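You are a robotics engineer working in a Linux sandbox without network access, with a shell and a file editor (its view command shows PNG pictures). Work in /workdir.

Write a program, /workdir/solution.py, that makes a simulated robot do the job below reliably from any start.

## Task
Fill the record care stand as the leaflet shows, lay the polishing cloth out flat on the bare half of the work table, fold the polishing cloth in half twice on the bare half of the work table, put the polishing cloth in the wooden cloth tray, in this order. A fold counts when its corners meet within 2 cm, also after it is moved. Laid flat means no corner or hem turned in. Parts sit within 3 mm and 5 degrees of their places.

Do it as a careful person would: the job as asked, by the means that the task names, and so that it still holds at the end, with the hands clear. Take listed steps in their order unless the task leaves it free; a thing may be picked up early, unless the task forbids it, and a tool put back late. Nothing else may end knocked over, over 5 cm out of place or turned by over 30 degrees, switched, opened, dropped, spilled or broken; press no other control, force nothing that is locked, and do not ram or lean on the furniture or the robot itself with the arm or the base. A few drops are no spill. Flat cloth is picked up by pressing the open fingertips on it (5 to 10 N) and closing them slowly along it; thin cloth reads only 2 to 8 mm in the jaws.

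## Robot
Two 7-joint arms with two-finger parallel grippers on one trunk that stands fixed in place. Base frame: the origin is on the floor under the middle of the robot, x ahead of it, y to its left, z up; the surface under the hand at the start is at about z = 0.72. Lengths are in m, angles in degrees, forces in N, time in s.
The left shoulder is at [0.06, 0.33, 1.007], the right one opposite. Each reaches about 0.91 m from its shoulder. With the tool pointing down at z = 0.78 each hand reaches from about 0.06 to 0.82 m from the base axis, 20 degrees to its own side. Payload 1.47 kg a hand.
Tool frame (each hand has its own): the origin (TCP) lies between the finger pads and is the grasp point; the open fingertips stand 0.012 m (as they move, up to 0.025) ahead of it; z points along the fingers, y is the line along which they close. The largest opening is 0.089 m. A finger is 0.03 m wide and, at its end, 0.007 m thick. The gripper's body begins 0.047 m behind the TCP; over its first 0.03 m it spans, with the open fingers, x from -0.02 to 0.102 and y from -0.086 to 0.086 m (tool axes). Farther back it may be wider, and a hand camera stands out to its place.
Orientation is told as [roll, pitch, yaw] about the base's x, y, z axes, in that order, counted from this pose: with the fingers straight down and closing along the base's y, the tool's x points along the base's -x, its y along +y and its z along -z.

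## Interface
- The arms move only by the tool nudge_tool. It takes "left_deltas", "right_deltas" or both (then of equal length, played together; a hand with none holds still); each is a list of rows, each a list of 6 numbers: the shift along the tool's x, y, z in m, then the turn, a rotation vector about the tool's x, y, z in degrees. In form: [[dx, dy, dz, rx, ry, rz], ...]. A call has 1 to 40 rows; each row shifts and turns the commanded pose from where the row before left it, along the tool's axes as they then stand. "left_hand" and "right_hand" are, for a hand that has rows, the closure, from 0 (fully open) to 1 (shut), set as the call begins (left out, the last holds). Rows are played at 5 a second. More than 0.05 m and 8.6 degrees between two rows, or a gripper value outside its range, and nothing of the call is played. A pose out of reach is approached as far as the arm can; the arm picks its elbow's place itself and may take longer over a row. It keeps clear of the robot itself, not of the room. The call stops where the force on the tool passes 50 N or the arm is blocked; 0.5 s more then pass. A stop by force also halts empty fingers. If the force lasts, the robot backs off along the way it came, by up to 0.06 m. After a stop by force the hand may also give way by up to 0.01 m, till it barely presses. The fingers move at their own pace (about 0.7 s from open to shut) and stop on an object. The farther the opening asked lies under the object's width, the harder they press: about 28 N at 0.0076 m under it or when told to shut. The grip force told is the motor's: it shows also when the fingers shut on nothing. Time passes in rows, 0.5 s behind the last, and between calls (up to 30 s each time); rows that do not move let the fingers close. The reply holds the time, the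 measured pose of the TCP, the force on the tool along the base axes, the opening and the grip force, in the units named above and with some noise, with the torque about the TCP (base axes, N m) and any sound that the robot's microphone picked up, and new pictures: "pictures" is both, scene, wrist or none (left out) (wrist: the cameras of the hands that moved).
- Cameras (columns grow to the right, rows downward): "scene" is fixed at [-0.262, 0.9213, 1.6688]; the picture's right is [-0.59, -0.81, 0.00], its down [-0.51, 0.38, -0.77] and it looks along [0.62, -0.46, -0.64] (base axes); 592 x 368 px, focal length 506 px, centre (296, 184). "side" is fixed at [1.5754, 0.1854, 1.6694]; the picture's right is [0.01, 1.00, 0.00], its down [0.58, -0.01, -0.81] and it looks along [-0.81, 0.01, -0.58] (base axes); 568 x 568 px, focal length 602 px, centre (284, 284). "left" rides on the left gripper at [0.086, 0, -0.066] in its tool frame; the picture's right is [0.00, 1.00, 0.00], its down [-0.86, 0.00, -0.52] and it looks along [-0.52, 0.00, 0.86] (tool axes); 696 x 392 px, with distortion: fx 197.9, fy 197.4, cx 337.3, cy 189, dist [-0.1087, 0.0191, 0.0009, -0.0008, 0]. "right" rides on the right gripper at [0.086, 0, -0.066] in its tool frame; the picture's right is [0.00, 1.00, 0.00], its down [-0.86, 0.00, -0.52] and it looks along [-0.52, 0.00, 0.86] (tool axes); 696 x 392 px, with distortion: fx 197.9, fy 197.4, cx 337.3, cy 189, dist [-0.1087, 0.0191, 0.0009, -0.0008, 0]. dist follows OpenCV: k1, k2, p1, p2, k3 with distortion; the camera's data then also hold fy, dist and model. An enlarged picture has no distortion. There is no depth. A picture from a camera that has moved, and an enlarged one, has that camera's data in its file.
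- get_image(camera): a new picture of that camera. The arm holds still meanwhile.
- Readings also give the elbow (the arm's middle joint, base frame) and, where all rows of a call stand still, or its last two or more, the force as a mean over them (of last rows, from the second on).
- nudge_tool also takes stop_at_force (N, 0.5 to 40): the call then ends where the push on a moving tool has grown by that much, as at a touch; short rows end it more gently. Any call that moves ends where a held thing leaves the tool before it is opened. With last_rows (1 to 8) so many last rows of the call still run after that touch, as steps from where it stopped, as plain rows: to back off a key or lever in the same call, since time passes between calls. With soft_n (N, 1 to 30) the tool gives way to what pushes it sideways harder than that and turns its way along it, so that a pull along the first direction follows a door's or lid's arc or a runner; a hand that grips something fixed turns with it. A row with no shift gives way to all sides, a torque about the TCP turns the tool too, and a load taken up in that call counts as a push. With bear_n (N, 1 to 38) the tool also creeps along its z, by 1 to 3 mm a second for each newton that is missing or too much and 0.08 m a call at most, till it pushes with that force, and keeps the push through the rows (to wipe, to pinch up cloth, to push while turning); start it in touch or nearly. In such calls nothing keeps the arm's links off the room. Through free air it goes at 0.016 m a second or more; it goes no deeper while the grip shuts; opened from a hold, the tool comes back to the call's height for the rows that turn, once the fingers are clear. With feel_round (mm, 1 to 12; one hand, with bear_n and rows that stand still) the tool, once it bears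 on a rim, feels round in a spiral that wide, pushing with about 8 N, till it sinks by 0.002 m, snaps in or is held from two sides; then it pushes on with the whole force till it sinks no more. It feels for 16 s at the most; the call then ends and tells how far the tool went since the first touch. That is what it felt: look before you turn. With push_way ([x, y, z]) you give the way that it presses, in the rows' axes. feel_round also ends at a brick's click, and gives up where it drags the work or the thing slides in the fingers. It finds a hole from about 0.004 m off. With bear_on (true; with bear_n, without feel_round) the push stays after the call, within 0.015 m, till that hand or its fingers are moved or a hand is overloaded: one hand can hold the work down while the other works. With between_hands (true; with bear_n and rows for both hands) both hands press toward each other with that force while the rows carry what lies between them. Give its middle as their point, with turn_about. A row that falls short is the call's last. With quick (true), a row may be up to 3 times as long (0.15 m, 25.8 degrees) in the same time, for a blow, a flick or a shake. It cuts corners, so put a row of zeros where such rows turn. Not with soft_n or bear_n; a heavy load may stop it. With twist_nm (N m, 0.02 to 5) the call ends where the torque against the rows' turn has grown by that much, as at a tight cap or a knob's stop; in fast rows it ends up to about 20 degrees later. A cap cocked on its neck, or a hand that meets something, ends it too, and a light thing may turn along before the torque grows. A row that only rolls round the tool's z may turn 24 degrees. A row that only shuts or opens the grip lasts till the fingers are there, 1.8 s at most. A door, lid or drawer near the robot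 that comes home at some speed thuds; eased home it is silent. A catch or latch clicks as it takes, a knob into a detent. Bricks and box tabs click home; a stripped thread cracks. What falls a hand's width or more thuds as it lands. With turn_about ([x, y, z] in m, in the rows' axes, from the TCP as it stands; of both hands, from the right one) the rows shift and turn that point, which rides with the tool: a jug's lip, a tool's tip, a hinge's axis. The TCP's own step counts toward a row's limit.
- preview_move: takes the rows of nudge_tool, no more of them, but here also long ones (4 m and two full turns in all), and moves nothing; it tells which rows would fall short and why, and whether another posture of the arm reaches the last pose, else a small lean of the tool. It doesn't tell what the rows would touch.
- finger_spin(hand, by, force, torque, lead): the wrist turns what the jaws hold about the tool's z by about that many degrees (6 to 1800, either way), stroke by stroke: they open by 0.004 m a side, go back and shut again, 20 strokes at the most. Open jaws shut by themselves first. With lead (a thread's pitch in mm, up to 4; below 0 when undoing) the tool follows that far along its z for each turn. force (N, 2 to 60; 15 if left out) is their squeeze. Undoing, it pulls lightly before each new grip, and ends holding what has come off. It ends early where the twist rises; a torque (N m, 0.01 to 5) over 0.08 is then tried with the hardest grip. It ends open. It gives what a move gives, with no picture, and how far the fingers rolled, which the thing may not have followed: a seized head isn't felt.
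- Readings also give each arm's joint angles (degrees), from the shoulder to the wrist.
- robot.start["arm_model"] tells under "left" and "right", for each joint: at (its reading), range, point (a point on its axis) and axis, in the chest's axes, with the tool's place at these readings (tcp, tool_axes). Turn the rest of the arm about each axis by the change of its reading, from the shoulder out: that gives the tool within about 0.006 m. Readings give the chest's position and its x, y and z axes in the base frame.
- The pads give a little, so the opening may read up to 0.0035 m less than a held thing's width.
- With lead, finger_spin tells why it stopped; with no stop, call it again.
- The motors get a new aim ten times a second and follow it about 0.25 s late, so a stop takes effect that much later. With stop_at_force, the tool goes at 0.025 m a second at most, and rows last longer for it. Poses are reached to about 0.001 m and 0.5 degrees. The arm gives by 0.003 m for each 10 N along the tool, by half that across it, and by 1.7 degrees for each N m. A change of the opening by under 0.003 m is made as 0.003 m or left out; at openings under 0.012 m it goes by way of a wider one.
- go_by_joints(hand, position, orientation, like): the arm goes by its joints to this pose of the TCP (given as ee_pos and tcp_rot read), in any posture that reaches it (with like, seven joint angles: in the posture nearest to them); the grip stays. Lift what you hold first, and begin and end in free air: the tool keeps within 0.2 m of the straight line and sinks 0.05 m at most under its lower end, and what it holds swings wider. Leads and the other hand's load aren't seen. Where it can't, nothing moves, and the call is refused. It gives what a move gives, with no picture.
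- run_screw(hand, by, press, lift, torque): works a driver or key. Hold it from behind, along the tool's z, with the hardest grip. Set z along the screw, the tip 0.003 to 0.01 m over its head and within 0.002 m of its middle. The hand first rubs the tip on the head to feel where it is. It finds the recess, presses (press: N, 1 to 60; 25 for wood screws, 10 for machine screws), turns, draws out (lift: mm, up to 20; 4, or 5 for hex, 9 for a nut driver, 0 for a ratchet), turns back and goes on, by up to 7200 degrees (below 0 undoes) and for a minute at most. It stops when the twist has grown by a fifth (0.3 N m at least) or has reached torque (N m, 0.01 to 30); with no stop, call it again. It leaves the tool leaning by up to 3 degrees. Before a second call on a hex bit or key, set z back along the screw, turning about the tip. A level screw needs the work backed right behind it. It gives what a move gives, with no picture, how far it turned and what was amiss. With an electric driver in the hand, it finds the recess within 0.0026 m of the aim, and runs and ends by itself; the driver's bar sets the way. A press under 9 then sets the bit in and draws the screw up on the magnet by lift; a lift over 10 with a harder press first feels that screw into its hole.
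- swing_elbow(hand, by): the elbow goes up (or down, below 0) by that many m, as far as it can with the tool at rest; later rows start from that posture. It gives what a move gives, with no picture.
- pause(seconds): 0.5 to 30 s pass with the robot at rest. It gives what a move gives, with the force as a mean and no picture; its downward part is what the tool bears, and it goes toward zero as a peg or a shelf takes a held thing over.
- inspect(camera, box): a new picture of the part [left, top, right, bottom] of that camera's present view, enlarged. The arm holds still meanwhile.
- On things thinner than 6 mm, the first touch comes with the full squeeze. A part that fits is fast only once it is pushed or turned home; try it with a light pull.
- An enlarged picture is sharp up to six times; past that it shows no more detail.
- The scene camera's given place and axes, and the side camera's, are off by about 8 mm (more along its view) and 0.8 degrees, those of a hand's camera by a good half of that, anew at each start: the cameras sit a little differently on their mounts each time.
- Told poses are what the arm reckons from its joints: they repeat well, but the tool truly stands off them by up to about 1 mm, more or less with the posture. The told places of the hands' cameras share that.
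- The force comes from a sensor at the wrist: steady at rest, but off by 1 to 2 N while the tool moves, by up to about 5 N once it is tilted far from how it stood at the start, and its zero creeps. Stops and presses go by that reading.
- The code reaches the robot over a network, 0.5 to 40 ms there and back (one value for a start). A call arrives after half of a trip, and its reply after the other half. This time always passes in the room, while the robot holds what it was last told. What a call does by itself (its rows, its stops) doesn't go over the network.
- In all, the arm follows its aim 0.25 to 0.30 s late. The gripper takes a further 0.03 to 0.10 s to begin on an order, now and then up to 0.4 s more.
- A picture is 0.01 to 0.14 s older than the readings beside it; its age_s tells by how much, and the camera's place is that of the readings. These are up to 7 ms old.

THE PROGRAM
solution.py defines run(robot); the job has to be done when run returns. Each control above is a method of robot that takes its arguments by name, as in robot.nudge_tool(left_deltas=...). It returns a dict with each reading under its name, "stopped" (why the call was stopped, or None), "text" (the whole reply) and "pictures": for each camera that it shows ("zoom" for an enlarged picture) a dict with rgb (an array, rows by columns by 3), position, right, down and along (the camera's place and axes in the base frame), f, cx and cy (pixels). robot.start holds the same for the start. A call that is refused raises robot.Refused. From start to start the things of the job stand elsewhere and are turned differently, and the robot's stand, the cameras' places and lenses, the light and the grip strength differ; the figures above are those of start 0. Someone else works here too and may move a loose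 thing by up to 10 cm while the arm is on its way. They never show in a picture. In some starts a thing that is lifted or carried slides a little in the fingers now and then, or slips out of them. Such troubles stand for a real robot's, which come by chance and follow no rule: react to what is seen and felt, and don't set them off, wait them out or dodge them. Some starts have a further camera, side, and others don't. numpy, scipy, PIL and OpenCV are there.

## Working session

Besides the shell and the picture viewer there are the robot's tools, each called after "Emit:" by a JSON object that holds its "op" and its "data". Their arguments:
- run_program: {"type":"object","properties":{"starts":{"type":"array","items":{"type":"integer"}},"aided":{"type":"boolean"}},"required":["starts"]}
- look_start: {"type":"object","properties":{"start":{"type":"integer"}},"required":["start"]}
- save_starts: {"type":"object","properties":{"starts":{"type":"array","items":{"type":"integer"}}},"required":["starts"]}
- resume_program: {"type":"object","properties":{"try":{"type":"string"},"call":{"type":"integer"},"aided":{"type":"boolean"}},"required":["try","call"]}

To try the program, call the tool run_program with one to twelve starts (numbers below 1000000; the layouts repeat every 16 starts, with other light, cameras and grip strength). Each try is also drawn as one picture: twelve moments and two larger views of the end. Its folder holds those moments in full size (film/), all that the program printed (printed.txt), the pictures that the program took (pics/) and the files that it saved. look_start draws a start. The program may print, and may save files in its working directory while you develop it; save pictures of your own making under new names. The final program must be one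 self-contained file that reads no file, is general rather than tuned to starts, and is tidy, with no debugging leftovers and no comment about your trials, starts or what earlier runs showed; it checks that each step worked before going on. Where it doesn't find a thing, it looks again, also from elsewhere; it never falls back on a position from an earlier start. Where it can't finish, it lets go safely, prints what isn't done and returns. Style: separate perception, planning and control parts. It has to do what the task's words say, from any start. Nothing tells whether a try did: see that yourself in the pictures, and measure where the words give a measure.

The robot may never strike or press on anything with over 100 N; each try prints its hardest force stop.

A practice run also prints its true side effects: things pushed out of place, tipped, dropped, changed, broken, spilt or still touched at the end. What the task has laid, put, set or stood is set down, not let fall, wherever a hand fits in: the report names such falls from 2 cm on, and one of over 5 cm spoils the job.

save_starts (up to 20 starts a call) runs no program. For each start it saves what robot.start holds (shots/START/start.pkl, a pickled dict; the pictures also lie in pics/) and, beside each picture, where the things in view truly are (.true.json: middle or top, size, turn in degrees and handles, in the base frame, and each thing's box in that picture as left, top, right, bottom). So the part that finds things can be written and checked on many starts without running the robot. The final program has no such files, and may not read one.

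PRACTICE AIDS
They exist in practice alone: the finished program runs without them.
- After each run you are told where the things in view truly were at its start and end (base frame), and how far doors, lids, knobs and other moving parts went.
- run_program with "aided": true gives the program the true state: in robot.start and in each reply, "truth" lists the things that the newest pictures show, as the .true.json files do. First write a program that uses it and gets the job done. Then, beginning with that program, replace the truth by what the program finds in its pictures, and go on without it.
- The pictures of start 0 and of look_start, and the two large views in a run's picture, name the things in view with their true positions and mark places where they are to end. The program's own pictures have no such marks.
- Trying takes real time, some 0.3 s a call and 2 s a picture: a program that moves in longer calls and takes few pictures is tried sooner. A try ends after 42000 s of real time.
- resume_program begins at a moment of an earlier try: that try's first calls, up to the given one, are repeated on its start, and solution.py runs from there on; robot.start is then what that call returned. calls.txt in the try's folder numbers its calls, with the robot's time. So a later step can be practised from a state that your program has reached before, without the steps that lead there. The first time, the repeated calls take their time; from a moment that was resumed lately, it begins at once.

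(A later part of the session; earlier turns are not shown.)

```bash
cd /workdir && cat src/a_head.py src/b_geometry.py src/d_cloth.py src/f_cloth.py
```

```text
"""Fill the record care stand, then lay the polishing cloth flat, fold it twice and put it in its tray.

The file has five parts: geometry, what is known of the things, perception, planning and control,
followed by the steps of the job. Lengths are in m and angles in degrees unless a comment says otherwise.
"""

import itertools
from dataclasses import dataclass

import cv2
import numpy as np
from scipy import ndimage
from scipy.spatial.transform import Rotation

# ======================================================================================
# Geometry
# ======================================================================================

UP = np.array([0.0, 0.0, 1.0])
FINGERS_DOWN = np.diag([-1.0, 1.0, -1.0])


def turned(vector):
    """Rotation matrix of a rotation vector in radians."""
    return cv2.Rodrigues(np.asarray(vector, float))[0]


def about_up(degrees):
    return turned(UP * np.radians(degrees))


def tool_axes(roll=0.0, pitch=0.0, yaw=0.0):
    """The tool's axes (columns, base frame) for an orientation as the robot tells it."""
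    return Rotation.from_euler("xyz", [roll, pitch, yaw], degrees=True).as_matrix() @ FINGERS_DOWN


def heading(vector):
    return float(np.degrees(np.arctan2(vector[1], vector[0])))


def wrapped(degrees, period=360.0):
    return (degrees + period / 2) % period - period / 2


def unit(vector):
    vector = np.asarray(vector, float)
    return vector / np.maximum(np.linalg.norm(vector, axis=-1, keepdims=True), 1e-12)


def at_height(point, z):
    return np.array([point[0], point[1], z], float)


def apart(a, b):
    """Level distance between two points."""
    return float(np.hypot(a[0] - b[0], a[1] - b[1]))


def circle(count):
    """So many level unit vectors, evenly spread."""
    angle = np.linspace(0, 2 * np.pi, count, endpoint=False)
    return np.c_[np.cos(angle), np.sin(angle), np.zeros(count)]


def around(point, half, height=0.0):
    """The corners of a level square about a point, and of the same square higher up."""
    return np.array([point + np.array([x, y, z]) for x in (-half, half) for y in (-half, half) for z in (0, height)])


class Shape:
    """A rigid thing in its own frame, with z up from its foot. All sizes are given in mm.

    cylinders (x, y, radius, z0, z1) and boxes (x0, x1, y0, y1, z0, z1) are its bulk. The outlines of the
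    cylinders, the circles in rims (x, y, radius, z) and the level rectangles in frames (x0, x1, y0, y1, z)
    are the edges that a camera sees. spots gives, for each of its colours (the main one first), circles
    (x, y, radius, z) of that colour."""

    def __init__(self, cylinders=(), boxes=(), rims=(), frames=(), spots=None):
        self.cylinders = np.array(cylinders, float).reshape(-1, 5) / 1000
        self.boxes = np.array(boxes, float).reshape(-1, 6) / 1000
        self.rims = np.array(rims, float).reshape(-1, 4) / 1000
        self.frames = np.array(frames, float).reshape(-1, 5) / 1000
        self.spots = {colour: np.vstack([[x, y, z] + radius * circle(12 if radius else 2) for x, y, radius, z in circles]) / 1000
                      for colour, circles in (spots or {}).items()}
        self.height = max([*self.cylinders[:, 4], *self.boxes[:, 5]])

    def edges(self, eye):
        """Points on the edges as seen from eye, and the edges' directions there."""
        points, ways = [], []
        for x, y, radius, z in self.rims:
            ring = circle(36 if radius > 0.006 else 12)
            points.append([x, y, z] + radius * ring)
            ways.append(np.cross(UP, ring))
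        for x, y, radius, z0, z1 in self.cylinders:
            towards = np.arctan2(eye[1] - y, eye[0] - x)
            spread = np.arccos(min(radius / max(apart(eye, (x, y)), 1e-6), 1.0))
            heights = np.linspace(z0, z1, 14 if z1 - z0 > 0.03 else 7)[1:-1]
            for angle in (towards - spread, towards + spread):
                points.append(np.c_[np.tile([x + radius * np.cos(angle), y + radius * np.sin(angle)], (len(heights), 1)), heights])
                ways.append(np.tile(UP, (len(heights), 1)))
        for x0, x1, y0, y1, z in self.frames:
            corners = np.array([[x0, y0, z], [x1, y0, z], [x1, y1, z], [x0, y1, z]])
            for a, b in zip(corners, np.roll(corners, -1, axis=0)):
                share = np.linspace(0.12, 0.88, 32 if apart(a, b) > 0.1 else 16)[:, None]
                points.append(a + share * (b - a))
                ways.append(np.tile(unit(b - a), (len(share), 1)))
        return np.vstack(points), np.vstack(ways)

    def skin(self, spacing=0.006):
        """Points spread over the surface of the bulk."""
        def steps(low, high):
            return np.linspace(low, high, 2 + int((high - low) / spacing))

        points = []
        for x, y, radius, z0, z1 in self.cylinders:
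            points += [[x, y, z] + radius * circle(4 + int(2 * np.pi * radius / spacing)) for z in steps(z0, z1)]
        for box in self.boxes:
            grid = np.stack(np.meshgrid(*map(steps, box[0::2], box[1::2])), axis=-1).reshape(-1, 3)
            points.append(grid[((grid == box[0::2]) | (grid == box[1::2])).any(axis=1)])
        return np.vstack(points)

    def distance(self, points):
        """Distance of each point from the bulk, below zero inside it."""
        gaps = []
        for x, y, radius, z0, z1 in self.cylinders:
            gaps.append(np.c_[np.hypot(points[:, 0] - x, points[:, 1] - y) - radius,
                              np.maximum(z0 - points[:, 2], points[:, 2] - z1)])
        for box in self.boxes:
            gaps.append(np.maximum(box[0::2] - points, points - box[1::2]))
        return np.min([np.linalg.norm(np.maximum(g, 0), axis=1) + np.minimum(g.max(axis=1), 0) for g in gaps], axis=0)

    def hides(self, points, eye, margin):
        """Whether the bulk, grown by margin, lies between each point and the eye."""
        ray = eye - points
        ray = np.where(np.abs(ray) < 1e-9, 1e-9, ray)
        hidden = np.zeros(len(points), bool)
        for x, y, radius, z0, z1 in self.cylinders:
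            ends = (np.array([[z0 - margin], [z1 + margin]]) - points[:, 2]) / ray[:, 2]
            first, last = np.maximum(ends.min(axis=0), 0), np.minimum(ends.max(axis=0), 1)
            offset = points[:, :2] - [x, y]
            nearest = np.clip(-(offset * ray[:, :2]).sum(axis=1) / (ray[:, :2] ** 2).sum(axis=1), first, last)
            hidden |= (first < last) & (np.linalg.norm(offset + nearest[:, None] * ray[:, :2], axis=1) < radius + margin)
        for box in self.boxes:
            low, high = (box[0::2] - margin - points) / ray, (box[1::2] + margin - points) / ray
            hidden |= np.maximum(np.minimum(low, high).max(axis=1), 0) < np.minimum(np.maximum(low, high).min(axis=1), 1)
        return hidden


class Pose:
    """A place (at) and a set of axes (columns)."""

    def __init__(self, at, axes=None):
        self.at = np.array(at, float)
        self.axes = np.eye(3) if axes is None else np.array(axes, float)

    def world(self, points):
        return self.at + np.asarray(points) @ self.axes.T

    def local(self, points):
        return (np.asarray(points) - self.at) @ self.axes

    def carrying(self, relative):
        """Where something is that has the given pose relative to this one."""
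        return Pose(self.world(relative.at), self.axes @ relative.axes)

    def relative(self, other):
        """The other pose as seen from this one."""
        return Pose(self.local(other.at), self.axes.T @ other.axes)

    def inverse(self):
        return self.relative(Pose(np.zeros(3)))

    def shifted(self, shift):
        return Pose(self.at + shift, self.axes)

    def turn_to(self, other):
        """The rotation vector, in this pose's axes and in degrees, that leads to the other's axes."""
        return Rotation.from_matrix(self.axes.T @ other.axes).as_rotvec(degrees=True)

    def toward(self, other, share):
        return Pose(self.at + share * (other.at - self.at), self.axes @ turned(np.radians(share * self.turn_to(other))))


class Body(Pose):
    """A shape at a pose: at is its foot."""

    def __init__(self, shape, at, axes=None):
        super().__init__(at, axes)
        self.shape = shape

    @property
    def yaw(self):
        return heading(self.axes[:, 0])

    @property
    def tilt(self):
        return float(np.degrees(np.arccos(np.clip(self.axes[2, 2], -1, 1))))

    @property
    def middle(self):
        return self.world(UP * self.shape.height / 2)

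    def put(self, pose):
        return Body(self.shape, pose.at, pose.axes)

    def moved(self, change):
        """The body shifted by change[:3] and turned about its middle by change[3:], both in base axes."""
        turn = turned(change[3:])
        return Body(self.shape, self.middle + change[:3] + turn @ (self.at - self.middle), turn @ self.axes)

    def skin(self, spacing=0.006):
        return self.world(self.shape.skin(spacing))

    def distance(self, points):
        return self.shape.distance(self.local(points))

    def hides(self, points, eye, margin):
        return self.shape.hides(self.local(points), self.local(eye), margin)
# ======================================================================================
# Perception: the table's edge, the tray and the cloth
# ======================================================================================

def find_table_edge(view, board):
    """A frame on the table's near edge beside the board, with its x into the table, or None."""
    plan = Plan(Pose(at_height(board.world([-0.15, -0.3, 0]), TABLE_Z), board.axes), 0.3, 0.002)
    wood = plan.of(view, 2 * view.tones[..., 0] - view.tones[..., 2])
    known = ndimage.binary_erosion(plan.known(view), iterations=3)
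    rise = known * ndimage.gaussian_filter(wood, (1, 2), order=(1, 0))
    rows, columns = np.arange(len(rise)), np.flatnonzero(known.sum(axis=0) > 60)[::3]
    if len(columns) < 30:
        return None
    slopes = np.arange(-0.3, 0.301, 0.01)
    lines = np.round(rows[:, None, None] + slopes[:, None] * (columns - len(rise) // 2)).astype(int)
    merits = np.percentile(rise[np.clip(lines, 0, len(rise) - 1), columns], 40, axis=-1)
    if merits.max() < 0.03:
        return None
    near = np.clip(lines[np.unravel_index(merits.argmax(), merits.shape)] + np.arange(-2, 3)[:, None], 0, len(rise) - 1)
    weights = np.maximum(rise[near, columns], 0) ** 2
    points = plan.cells[near, columns]
    slope, offset = np.polyfit(points[..., 1].ravel(), points[..., 0].ravel(), 1, w=np.sqrt(weights).ravel())
    return plan.frame.carrying(Pose([offset, 0, 0], about_up(-np.degrees(np.arctan(slope)))))


def fit_tray(view, guess):
    """The tray as the view shows it near a guess, or None."""
    guesses = [Body(TRAY, guess.at, guess.axes @ about_up(turn)) for turn in range(-5, 6)]
    return locate([view], guesses, 0.014, (), 0.35)


def find_tray(view, edge):
    """The tray, as a dark square on the table, or None."""
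    plan = Plan(edge.carrying(Pose([0.42, -0.25, 0.012])), 0.5, 0.005)
    redness = view.tones[..., 0] - 1.5 * view.tones[..., 1]
    pose = find_pattern(view, redness, plan, lambda deep, wide, _: (deep < 0.113) & (wide < 0.113))
    return pose and fit_tray(view, pose)


def yellowness(view):
    """How yellow each pixel is, in a measure by which wood and all greys are alike."""
    red, green, blue = np.moveaxis(np.log(cv2.GaussianBlur(view.rgb, (0, 0), 1.0) + 4.0), -1, 0)
    return (green - blue) + 2 * (green - red)


class Outline:
    """What all the views show as covered by the cloth, at some height over the bench and in the bench's frame."""

    def __init__(self, views, bench, height=0.0015):
        self.middle = np.array([0.16, 0.0, 0.0])
        self.plan = Plan(bench.carrying(Pose(self.middle + UP * height)), 0.42, 0.0012)
        seen, bare = False, False
        for view in views:
            tint, known = self.plan.of(view, yellowness(view)), self.plan.known(view)
            if known.any():
                seen, bare = seen | known, bare | (known & (tint < np.percentile(tint[known], 25) + 0.22))
        covered = np.broadcast_to(seen & ~bare, self.plan.cells.shape[:2]).astype(np.uint8)
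        covered = cv2.morphologyEx(covered, cv2.MORPH_CLOSE, np.ones((3, 3), np.uint8))
        contours = cv2.findContours(covered, cv2.RETR_EXTERNAL, cv2.CHAIN_APPROX_NONE)[0]
        contour = max(contours, key=cv2.contourArea, default=np.zeros((1, 1, 2), np.int32))
        inside = cv2.drawContours(np.zeros_like(covered), [contour], 0, 1, cv2.FILLED)
        self.area = float(inside.sum()) * self.plan.step ** 2
        self.is_whole = bool((seen | ~ndimage.binary_dilation(inside, iterations=2)).all())
        self.centre = self.middle + (self.plan.cells[inside > 0].mean(axis=0) if self.area else 0)
        self.gaps = self.plan.step * (cv2.distanceTransform(1 - inside, cv2.DIST_L2, 5) - cv2.distanceTransform(inside, cv2.DIST_L2, 5))
        self.points = self.evenly_spaced(self.middle + self.plan.cells[contour[:, 0, 1], contour[:, 0, 0]])
        ahead = np.roll(self.points, -5, axis=0) - np.roll(self.points, 5, axis=0)
        self.normals = unit(np.cross(ahead, UP))
        if ((self.points - self.centre) * self.normals).sum() < 0:
            self.points, self.normals = self.points[::-1], -self.normals[::-1]

    @staticmethod
    def evenly_spaced(points):
        """Points 1 mm apart along a closed line."""
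        points = ndimage.gaussian_filter1d(points, 1.0, axis=0, mode="wrap")
        lengths = np.r_[0, np.cumsum(np.linalg.norm(np.diff(points, axis=0), axis=1))]
        return np.c_[tuple(np.interp(np.arange(0, lengths[-1] + 1e-4, 0.001), lengths, values) for values in points.T)]

    def gap(self, points):
        """How far each point lies outside the outline; below zero inside it."""
        cells = (np.atleast_2d(points) - self.middle - self.plan.cells[0, 0]) / self.plan.step
        return ndimage.map_coordinates(self.gaps, cells[:, :2].T, order=1, mode="nearest")

    def spikes(self, arm=25):
        """The outline's outward corners, the sharpest first: each as its place, the way inward and its angle."""
        before, after = (unit(np.roll(self.points, shift, axis=0) - self.points) for shift in (arm, -arm))
        angles = np.degrees(np.arctan2(np.cross(after, before)[:, 2], (after * before).sum(axis=1))) % 360
        sharpest = np.flatnonzero((angles == ndimage.minimum_filter1d(angles, 2 * arm + 1, mode="wrap")) & (angles < 140))
        return [(self.points[k], unit(before[k] + after[k]), angles[k]) for k in sharpest[np.argsort(angles[sharpest])]]


def fit_oblong(outline, size):
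    """The pose of an oblong of this size (along its x and y) that has as much of the outline on its sides as can be."""
    half, best, most = np.array(size) / 2, None, -np.inf
    places = np.arange(-0.1, 0.1001, 0.002)[:, None]
    for yaw in np.arange(-45, 45, 1.5):
        axes = about_up(yaw)
        points, normals = (outline.points[::4] - outline.centre) @ axes, outline.normals[::4] @ axes
        shift, merit = np.zeros(3), 0.0
        for k in (0, 1):
            facing = np.where(np.abs(normals[:, k]) > 0.96, np.sign(normals[:, k]), np.nan)
            merits = (np.abs(points[:, k] - places - facing * half[k]) < 0.004).sum(axis=1)
            merits = merits - 0.5 * (np.abs(points[:, k] - places) > half[k] + 0.008).sum(axis=1)
            shift[k], merit = places[merits.argmax(), 0], merit + merits.max()
        if merit > most:
            best, most = Pose(outline.centre + axes @ shift, axes), merit

    def residuals(change):
        pose = best.carrying(Pose([*change[:2], 0], about_up(change[2])))
        misses = np.abs(pose.local(outline.points)[:, :2]) - half
        return misses.max(axis=1), np.ones(len(misses))

    for scale in (0.003, 0.002):
        change = solve(lambda change: (residuals(change)[0] / scale, residuals(change)[1]), np.array([0.005, 0.005, 2.0]), 1.0)
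        best = best.carrying(Pose([*change[:2], 0], about_up(change[2])))
    return best
# ======================================================================================
# Planning: where to pinch the cloth and how to lead it
# ======================================================================================

HALF = CLOTH_SIDE / 2
AHEAD, LEFTWARD = np.eye(3)[:2]
CORNERS = np.array([[-1, -1, 0], [1, -1, 0], [1, 1, 0], [-1, 1, 0]], float)
HEM_INSET = 0.052
SIDE_INSET = 0.028
CREASE_OPENING = 0.046
PINCH_FORCE = 10


@dataclass
class Stance:
    """How a hand stands over the bench: its yaw, counted outward, and how far its wrist leans to its camera's side."""
    yaw: float
    lean: float = 0.0

    def axes(self, side):
        return tool_axes(0, -self.lean, SIDES[side] * self.yaw)

    @property
    def rise(self):
        """How far the lean keeps the middle of the fingertips off the table."""
        return 0.015 * np.sin(np.radians(self.lean))


# Hands that work side by side close along the bench's x. To come close they turn their cameras out and lean apart.
WIDE, CLOSE = Stance(90), Stance(270, 0)


def fingertips(pose, gap=0.0):
    return pose.at + fingertip_reach(gap) * pose.axes[:, 2]


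def tip_pose(side, tip, axes):
    """The pose of the tool that has its shut fingertips at tip, leaning as much as the arm needs."""
    for _ in range(2):
        axes = within_reach(side, Pose(tip - fingertip_reach(0.0) * axes[:, 2], axes)).axes
    return Pose(tip - fingertip_reach(0.0) * axes[:, 2], axes)


def pinch_pose(side, point, closing, opening, turn=100):
    """The pose that has both open fingertips level at a point, closing along a heading, or None.
    Of the two ways round, it takes the one whose wrist is turned nearest to turn."""
    for lean in (0, *np.outer(np.arange(2, 21, 2), (-1, 1)).ravel()):
        poses = []
        for yaw in (closing - 90, closing + 90):
            axes = tool_axes(0, lean, yaw)
            tip = point + UP * 0.015 * np.sin(np.radians(abs(lean)))
            poses.append(Pose(tip - fingertip_reach(opening) * axes[:, 2], axes))
        poses = [pose for pose in poses if reachable(side, pose) and reachable(side, pose.shifted(UP * 0.05))]
        if poses:
            return min(poses, key=lambda pose: abs(wrist_turn(side, pose) - turn))
    return None


def upright(side, pose, tip):
    """Axes with the fingers straight down and as near to the pose's yaw as the wrist allows at tip."""
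    turn = wrist_turn(side, pose) + SIDES[side] * wrapped(heading(pose.at - SHOULDERS[side]) - heading(tip - SHOULDERS[side]))
    return tool_axes(0, 0, yaw_for(side, tip, np.clip(turn, 15, 212)))


def side_gaps(outline, oblong, size, corner_margin=0.02):
    """For the near, right, far and left side of an oblong, how far points along it lie outside the outline."""
    corners = oblong.world(CORNERS * [*size, 0] / 2)
    gaps = []
    for a, b in zip(np.roll(corners, 1, axis=0), corners):
        gaps.append(outline.gap(np.linspace(a + corner_margin * unit(b - a), b - corner_margin * unit(b - a), 40)))
    return np.array(gaps)


def open_hem(outline, facing):
    """A hem that lies open from corner to corner and faces about along a heading: its middle as a frame
    with x inward, and its length. None if there is no such hem."""
    corners = [point for point, _, angle in outline.spikes() if 60 < angle < 125]
    for a, b in itertools.permutations(corners, 2):
        hem, length = Pose((a + b) / 2, about_up(heading(b - a) - 90)), apart(a, b)
        if not 0.28 < length < 0.33 or abs(wrapped(heading(-hem.axes[:, 0]) - facing)) > 30:
            continue
        inside = [[x, y * (length / 2 - SIDE_INSET), 0] for x in (0.03, 0.06, 0.09) for y in (-1, 0, 1)]
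        if np.abs(outline.gap(np.linspace(a, b, 30))).max() < 0.016 and outline.gap(hem.world(inside)).max() < -0.012:
            return hem, length
    return None


def paired_pinches(frame, line, length, stance=WIDE):
    """Poses for both hands that pinch across a line near its ends, or None. line is its middle, with y along it."""
    ends = sorted(line.world([[0, sign * max(length / 2 - SIDE_INSET, 0.058), 0] for sign in (1, -1)]), key=lambda end: -end[1])
    closing = heading(frame.carrying(line).axes[:, 0])
    poses = {side: pinch_pose(side, frame.world(end), closing, CREASE_OPENING) for side, end in zip(SIDES, ends)}
    if stance is CLOSE:
        for side, end in zip(SIDES, ends):
            axes = about_up(closing) @ stance.axes(side)
            poses[side] = Pose(frame.world(end + UP * stance.rise) - fingertip_reach(CREASE_OPENING) * axes[:, 2], axes)
    return poses if all(poses.values()) and min(end[0] for end in ends) > 0.042 else None


def hem_pinches(frame, outline, facing):
    found = open_hem(outline, facing)
    return found and paired_pinches(frame, found[0].carrying(Pose([HEM_INSET, 0, 0])), found[1])


def is_flat(outline, square):
    sides, corners = side_gaps(outline, square, (CLOTH_SIDE, CLOTH_SIDE)), outline.gap(square.world(CORNERS * HALF))
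    return sides.max() < 0.006 and sides.min() > -0.009 and corners.max() < 0.008


def spike_pinch(side, frame, point, closing, opening):
    """A pose for pinching at a point of the frame, closing as near to a heading as the arm can, or None."""
    for turn in (0, 15, -15, 30, -30, 45, -45, 60, -60, 75, -75, 90):
        pose = pinch_pose(side, frame.world(point), heading(frame.axes[:, 0]) + closing + turn, opening)
        if pose is not None:
            return pose
    return None


def side_spike(outline, held):
    """The place on the outline that is most likely at or near a corner next to the held one, and the way inward."""
    spikes = [(point, inward, angle) for point, inward, angle in outline.spikes()
              if 0.22 < apart(point, held) < 0.35 and point[0] > 0.015]
    if spikes:
        return min(spikes, key=lambda spike: abs(apart(spike[0], held) - 0.28) + 0.0005 * spike[2])[:2]
    away = np.linalg.norm((outline.points - held)[:, :2], axis=1)
    ring = np.flatnonzero((np.abs(away - min(0.3, away.max())) < 0.003) & (outline.points[:, 0] > 0.015))
    if len(ring) == 0:
        return None
    farthest = ring[outline.points[ring, 0].argmax()]
    return outline.points[farthest], -outline.normals[farthest]
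```

```bash
cd /workdir && cat src/g_control.py src/e_plan.py; cat ll.sh lq.sh; cat show.py jw.py
```

```text
# ======================================================================================
# Control: moving the hands and taking pictures
# ======================================================================================

class Setback(Exception):
    """A step didn't work, but may work when it is tried again."""


class Unfinished(Exception):
    """The job can't be carried on."""


class Rig:
    """The robot, with its latest readings. Poses are in the base frame."""

    def __init__(self, robot):
        self.robot = robot
        self.readings = dict(robot.start)
        self.lenses = robot.start["pictures"]
        self.cameras = {name: Camera() for name in self.lenses}

    def call(self, control, **arguments):
        reply = getattr(self.robot, control)(**arguments)
        self.readings.update(reply)
        return reply

    def pose(self, side):
        return Pose(self.readings[f"{side}_ee_pos"], tool_axes(*self.readings[f"{side}_tcp_rot"]))

    def gap(self, side):
        return self.readings[f"{side}_finger_gap"]

    def force(self, side):
        return np.array(self.readings[f"{side}_wrist_force"])

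    def torque(self, side):
        """The torque on the tool, about its own axes."""
        return np.array(self.readings[f"{side}_wrist_torque"]) @ self.pose(side).axes

    def move(self, paths, speed=0.2, gaps=None, rest=2, **options):
        """Moves each hand of paths through its waypoints (as many for each), starting and ending gently.
        gaps are openings to take as the move begins. Returns why the move was stopped, or None."""
        tracks = {side: [self.pose(side), *path] for side, path in paths.items()}
        legs = np.max([[max(np.linalg.norm(b.at - a.at) * 5 / speed, np.linalg.norm(a.turn_to(b)) / 7.5) + 1e-6
                        for a, b in zip(track, track[1:])] for track in tracks.values()], axis=0)
        marks = np.r_[0, np.cumsum(legs)]
        count = int(np.ceil(marks[-1])) + (2 if marks[-1] > 1 else 0)
        paces = np.minimum(np.minimum(np.arange(count) + 1, count - np.arange(count)) / 3, 1)
        places = np.interp(np.cumsum(paces) / paces.sum() * marks[-1], marks, np.arange(len(marks)))
        rows = {}
        for side, track in tracks.items():
            legs_reached = np.minimum(places.astype(int), len(track) - 2)
            poses = [track[0], *(track[leg].toward(track[leg + 1], place - leg) for leg, place in zip(legs_reached, places))]
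            rows[side] = [[*map(float, a.local(b.at)), *map(float, a.turn_to(b))] for a, b in zip(poses, poses[1:])]
        stopped = self.play({side: rows[side] + [[0.0] * 6] * rest for side in rows}, gaps, **options)
        if not stopped and any(np.linalg.norm(self.pose(side).at - path[-1].at) > 0.02 for side, path in paths.items()):
            return "the arm fell short of its goal"
        return stopped

    def play(self, rows, gaps=None, **options):
        closures = {f"{side}_hand": float(np.clip(1 - gap / WIDEST_GAP, 0, 1)) for side, gap in (gaps or {}).items()}
        for first in range(0, len(next(iter(rows.values()))), 40):
            deltas = {f"{side}_deltas": side_rows[first:first + 40] for side, side_rows in rows.items()}
            stopped = self.call("nudge_tool", **deltas, **closures, **options)["stopped"]
            if stopped:
                return stopped
            closures = {}
        return None

    def hold(self, sides, rows=2, gap=None, **options):
        """Keeps the hands still for some rows, while their fingers go to the opening gap if one is given."""
        return self.play({side: [[0.0] * 6] * rows for side in sides}, None if gap is None else dict.fromkeys(sides, gap), **options)

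    def settle(self, side, goal):
        """Takes out what is left sideways between the hand and a goal that it has nearly reached."""
        for _ in range(3):
            if apart(self.pose(side).at, goal.at) < 0.0006:
                break
            self.move({side: [goal]}, speed=0.05, rest=1)

    def take_posture(self, side, position, yaw):
        """Goes by the joints to a pose in free air, with the elbow up and the last joint on its outer side."""
        joints = [0, 0, 0, 90, 0, 90, -135]
        self.call("go_by_joints", hand=side, position=position, orientation=[0, 0, yaw], like=joints)

    def look(self, name, points=None):
        """A view from a camera, enlarged to the given points, or of all that it sees."""
        lens = self.lenses[name]
        size = np.array(lens["rgb"].shape[1::-1])
        low, high = np.zeros(2), size
        if points is not None:
            camera = (self.pose(name).carrying(HAND_CAMERA) if name in SIDES
                      else Pose(lens["position"], np.c_[lens["right"], lens["down"], lens["along"]]))
            seen = camera.local(points)
            pixels = seen[:, :2] / np.maximum(seen[:, 2:], 0.02)
            squared = np.minimum((pixels ** 2).sum(axis=1, keepdims=True), 4.0)
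            k1, k2 = lens.get("dist", (0, 0))[:2]
            pixels = np.clip(pixels * (1 + k1 * squared + k2 * squared ** 2) * lens["f"] + [lens["cx"], lens["cy"]], 0, size)
            half = size / 2 * np.clip((np.ptp(pixels, axis=0) / size).max(), 0.17, 1.0)
            middle = np.clip((pixels.min(axis=0) + pixels.max(axis=0)) / 2, half, size - half)
            low, high = middle - half, middle + half
        picture = self.call("inspect", camera=name, box=[int(round(edge)) for edge in (*low, *high)])["pictures"]["zoom"]
        hands = [Body(hand_shape(self.gap(side), side != name), self.pose(side).at, self.pose(side).axes) for side in SIDES]
        return View(picture, self.cameras[name], hands)
# ======================================================================================
# Planning: what the arms reach, how to take a part and which way to go
# ======================================================================================

ARM_LENGTH = 0.638
WRIST_LENGTH = 0.247


def stretch(side, pose):
    """How far the arm has to stretch from its shoulder for a pose of the tool."""
    along = pose.axes[:, 2]
    wrist = pose.at - WRIST_LENGTH * along - SHOULDERS[side]
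    return float(np.hypot(wrist @ along, np.linalg.norm(np.cross(wrist, along)) - 0.076))


def tool_yaw(axes):
    return heading(axes[:, 1]) - 90.0


def wrist_turn(side, pose):
    """The tool's yaw, counted outward from the line of the arm. The last joint's stop lies at zero."""
    return (SIDES[side] * (tool_yaw(pose.axes) - heading(pose.at - SHOULDERS[side])) + 20.0) % 360.0 - 20.0


def reachable(side, pose):
    return stretch(side, pose) < ARM_LENGTH and 12 <= wrist_turn(side, pose) <= 215


def is_cramped(side, pose):
    """Whether the wrist is so near the shoulder that the elbow is at its stop."""
    return np.linalg.norm(pose.at - WRIST_LENGTH * pose.axes[:, 2] - SHOULDERS[side]) < 0.215


def within_reach(side, pose):
    """The pose, with the fingers leaning away from the shoulder, or toward it, as much as the arm needs to get there."""
    hinge = np.cross(unit(at_height(pose.at - SHOULDERS[side], 0)), UP) * (-1 if is_cramped(side, pose) else 1)
    for lean in range(0, 61):
        leaned = Pose(pose.at, turned(hinge * np.radians(lean)) @ pose.axes)
        if stretch(side, leaned) < ARM_LENGTH - 0.004 and not is_cramped(side, leaned):
            break
    return leaned


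def yaw_for(side, point, turn):
    """The tool's yaw that has the wrist turned by so much at a point."""
    return heading(point - SHOULDERS[side]) + SIDES[side] * turn


def look_pose(side, eye, target, yaw):
    """A pose of the tool that has its camera at eye, and target in the part of the picture that the gripper leaves free."""
    ahead = np.degrees(np.arctan2((target - eye) @ about_up(yaw)[:, 0], eye[2] - target[2]))
    axes = tool_axes(0, np.clip(14.0 - ahead, -30, 15), yaw)
    return within_reach(side, Pose(eye - axes @ HAND_CAMERA.at, axes))


def clearances(points, obstacles):
    """The least distance of the points from each obstacle."""
    return np.array([obstacle.distance(points).min() for obstacle in obstacles])


def between(side, start, goal, spacing=0.03):
    """Poses from start (left out) to goal, along which the wrist doesn't pass its stop."""
    swing = SIDES[side] * (wrist_turn(side, goal) - wrist_turn(side, start))
    swing += wrapped(heading(goal.at - SHOULDERS[side]) - heading(start.at - SHOULDERS[side]))
    unswung = Pose(goal.at, about_up(-swing) @ goal.axes)
    count = 1 + int(max(np.linalg.norm(goal.at - start.at) / spacing, abs(swing) / 15))
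    poses = [(share, start.toward(unswung, share)) for share in np.linspace(0, 1, count + 1)[1:]]
    return [Pose(pose.at, about_up(share * swing) @ pose.axes) for share, pose in poses]


def route(side, start, goal, skin, obstacles, margin):
    """Waypoints up, across and down, as low as keeps the skin (points in the tool's frame) off the obstacles."""
    for floor in np.arange(min(start.at[2], goal.at[2]), 1.1, 0.008):
        ends = [Pose(at_height(pose.at, max(pose.at[2], floor)), pose.axes) for pose in (start, goal)]
        across = [ends[0], *between(side, *ends)]
        if all(clearances(pose.world(skin), obstacles).min() > margin for pose in across):
            break
    return [*across, goal]


@dataclass
class Grasp:
    """pose is the tool's pose relative to the part; width is the part's width between the fingers."""
    pose: Pose
    width: float

    @property
    def opening(self):
        return self.width + 0.014

    @property
    def release(self):
        return self.width + 0.006


def grasp_choices(part):
    """All the ways to take an upright part from above, each with a cost for being less sure."""
    for rank, (width, height) in enumerate(part.holds):
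        for pitch in (0, -4, -8, -12, -16, -20, -25, 8, 16):
            lean = np.radians(abs(pitch))
            for yaw in range(0, 360, 6) if part.is_round else (90, 270):
                axes = tool_axes(0, pitch, yaw)
                for shift in part.shifts or (0.0,):
                    pad = np.array([0, shift, height + 0.016 * np.sin(lean) + 0.005 * np.cos(lean)])
                    at = pad - axes[:, 2] * (fingertip_reach(width) - 0.005)
                    yield Grasp(Pose(at, axes), width), 4 * rank + 0.4 * abs(pitch) + 150 * abs(shift)


def plan_grasp(side, part, origin, destination, obstacles):
    """The grasp that leaves the hand the most room both where the part is and where it goes, or None."""
    skins, best, least = {}, None, np.inf
    wanted = np.array([0.003 if obstacle.shape is STAND else 0.011 for obstacle in obstacles])
    choices = [(grasp, cost + 0.02 * abs(wrist_turn(side, destination.carrying(grasp.pose)) - 45))
               for grasp, cost in grasp_choices(part)]
    for grasp, cost in sorted(choices, key=lambda choice: choice[1]):
        if cost >= least:
            break
        ends = [origin.carrying(grasp.pose), destination.carrying(grasp.pose)]
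        if not all(reachable(side, end.shifted(UP * rise)) for end in ends for rise in (0, 0.05)):
            continue
        if grasp.width not in skins:
            skins[grasp.width] = [hand_shape(gap).skin(0.009) for gap in (grasp.opening, grasp.release)]
        rooms = np.array([clearances(np.vstack([end.world(skin), end.world(skin) + UP * 0.025]), obstacles)
                          for end, skin in zip(ends, skins[grasp.width])])
        cost += (0.3 * (1000 * np.maximum(wanted - rooms, 0)) ** 2).sum()
        if rooms.min() > -0.001 and cost < least:
            best, least = grasp, cost
    return best
#!/bin/bash
date; grep -hv " look \|File\|\^\^" runs/$1*/log.txt | sed -e "s/ F\[[^]]*\]//g" -e "s/'[a-z]*_hand': [0-9.]*,\? \?//g" -e 's/  */ /g; s/\. / /g; s/nudge //; s/{} //' | cut -c1-${2:-200}
#!/bin/bash
# lq.sh run [filter-regex] -> cloth log without plain moves
for d in runs/$1*; do echo "== $d"; sed -n '/ bench \|TRUE\|> /,$p' $d/log.txt | grep -v " look \|File\|\^\^\|^    " | grep "${2:-STOP\|SHORT\|SETBACK\|TRUE\|SEEN\|spikes\| > \|done\|Error\|bench\|hand': 1.0, 'bear}" | sed -e "s/array(//g; s/'[a-z]*_hand': [0-9.]*,\? \?//g; s/ F\[[^]]*\]//g" -e 's/  */ /g; s/\. / /g; s/\.\]/]/g' | cut -c1-${3:-210}; done
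import sys,glob,cv2,numpy as np,os
# show.py runprefix height [name filters] -> v/a.png of s*.png
a=sys.argv[1:]; H=int(a[1]) if len(a)>1 else 330
runs=sorted(glob.glob('runs/'+a[0]+'*')) if a and a[0]!='-' else sorted(glob.glob('runs/*'))[-1:]
rows=[];W=1800
for run in runs:
    rows.append([]);w=0
    for f in sorted(glob.glob(run+'/s[0-9]*.png')):
        if len(a)>2 and not any(k in os.path.basename(f) for k in a[2:]): continue
        i=cv2.imread(f); i=cv2.resize(i,(int(i.shape[1]*H/i.shape[0]),H),interpolation=cv2.INTER_AREA)
        cv2.putText(i,run.split('start')[1]+':'+os.path.basename(f)[1:-4],(3,12),0,0.42,(255,255,255),1)
        if w+i.shape[1]>W: rows.append([]);w=0
        rows[-1].append(i);w+=i.shape[1]
rows=[np.hstack(r) for r in rows if r];W=max(r.shape[1] for r in rows)
cv2.imwrite('v/a.png',np.vstack([np.pad(r,((0,0),(0,W-r.shape[1]),(0,0))) for r in rows]))
import glob,cv2,numpy as np,sys
rows=[]
for r in sys.argv[1:]:
    ims=[]
    for f in sorted(glob.glob('runs/%s*/s*_left.png'%r)):
        i=cv2.imread(f); h,w=i.shape[:2]; c=i[0:int(h*.8),int(w*.25):int(w*.75)]; c=cv2.resize(c,(250,int(250*c.shape[0]/c.shape[1])),interpolation=cv2.INTER_AREA)
        cv2.putText(c,r+f.split('/')[-1][4:-9],(3,14),0,.5,(255,255,255),1); ims.append(c[:220])
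    rows.append(np.hstack(ims))
W=max(r.shape[1] for r in rows)
cv2.imwrite('v/a.png',np.vstack([np.pad(r,((0,0),(0,W-r.shape[1]),(0,0))) for r in rows]))
```

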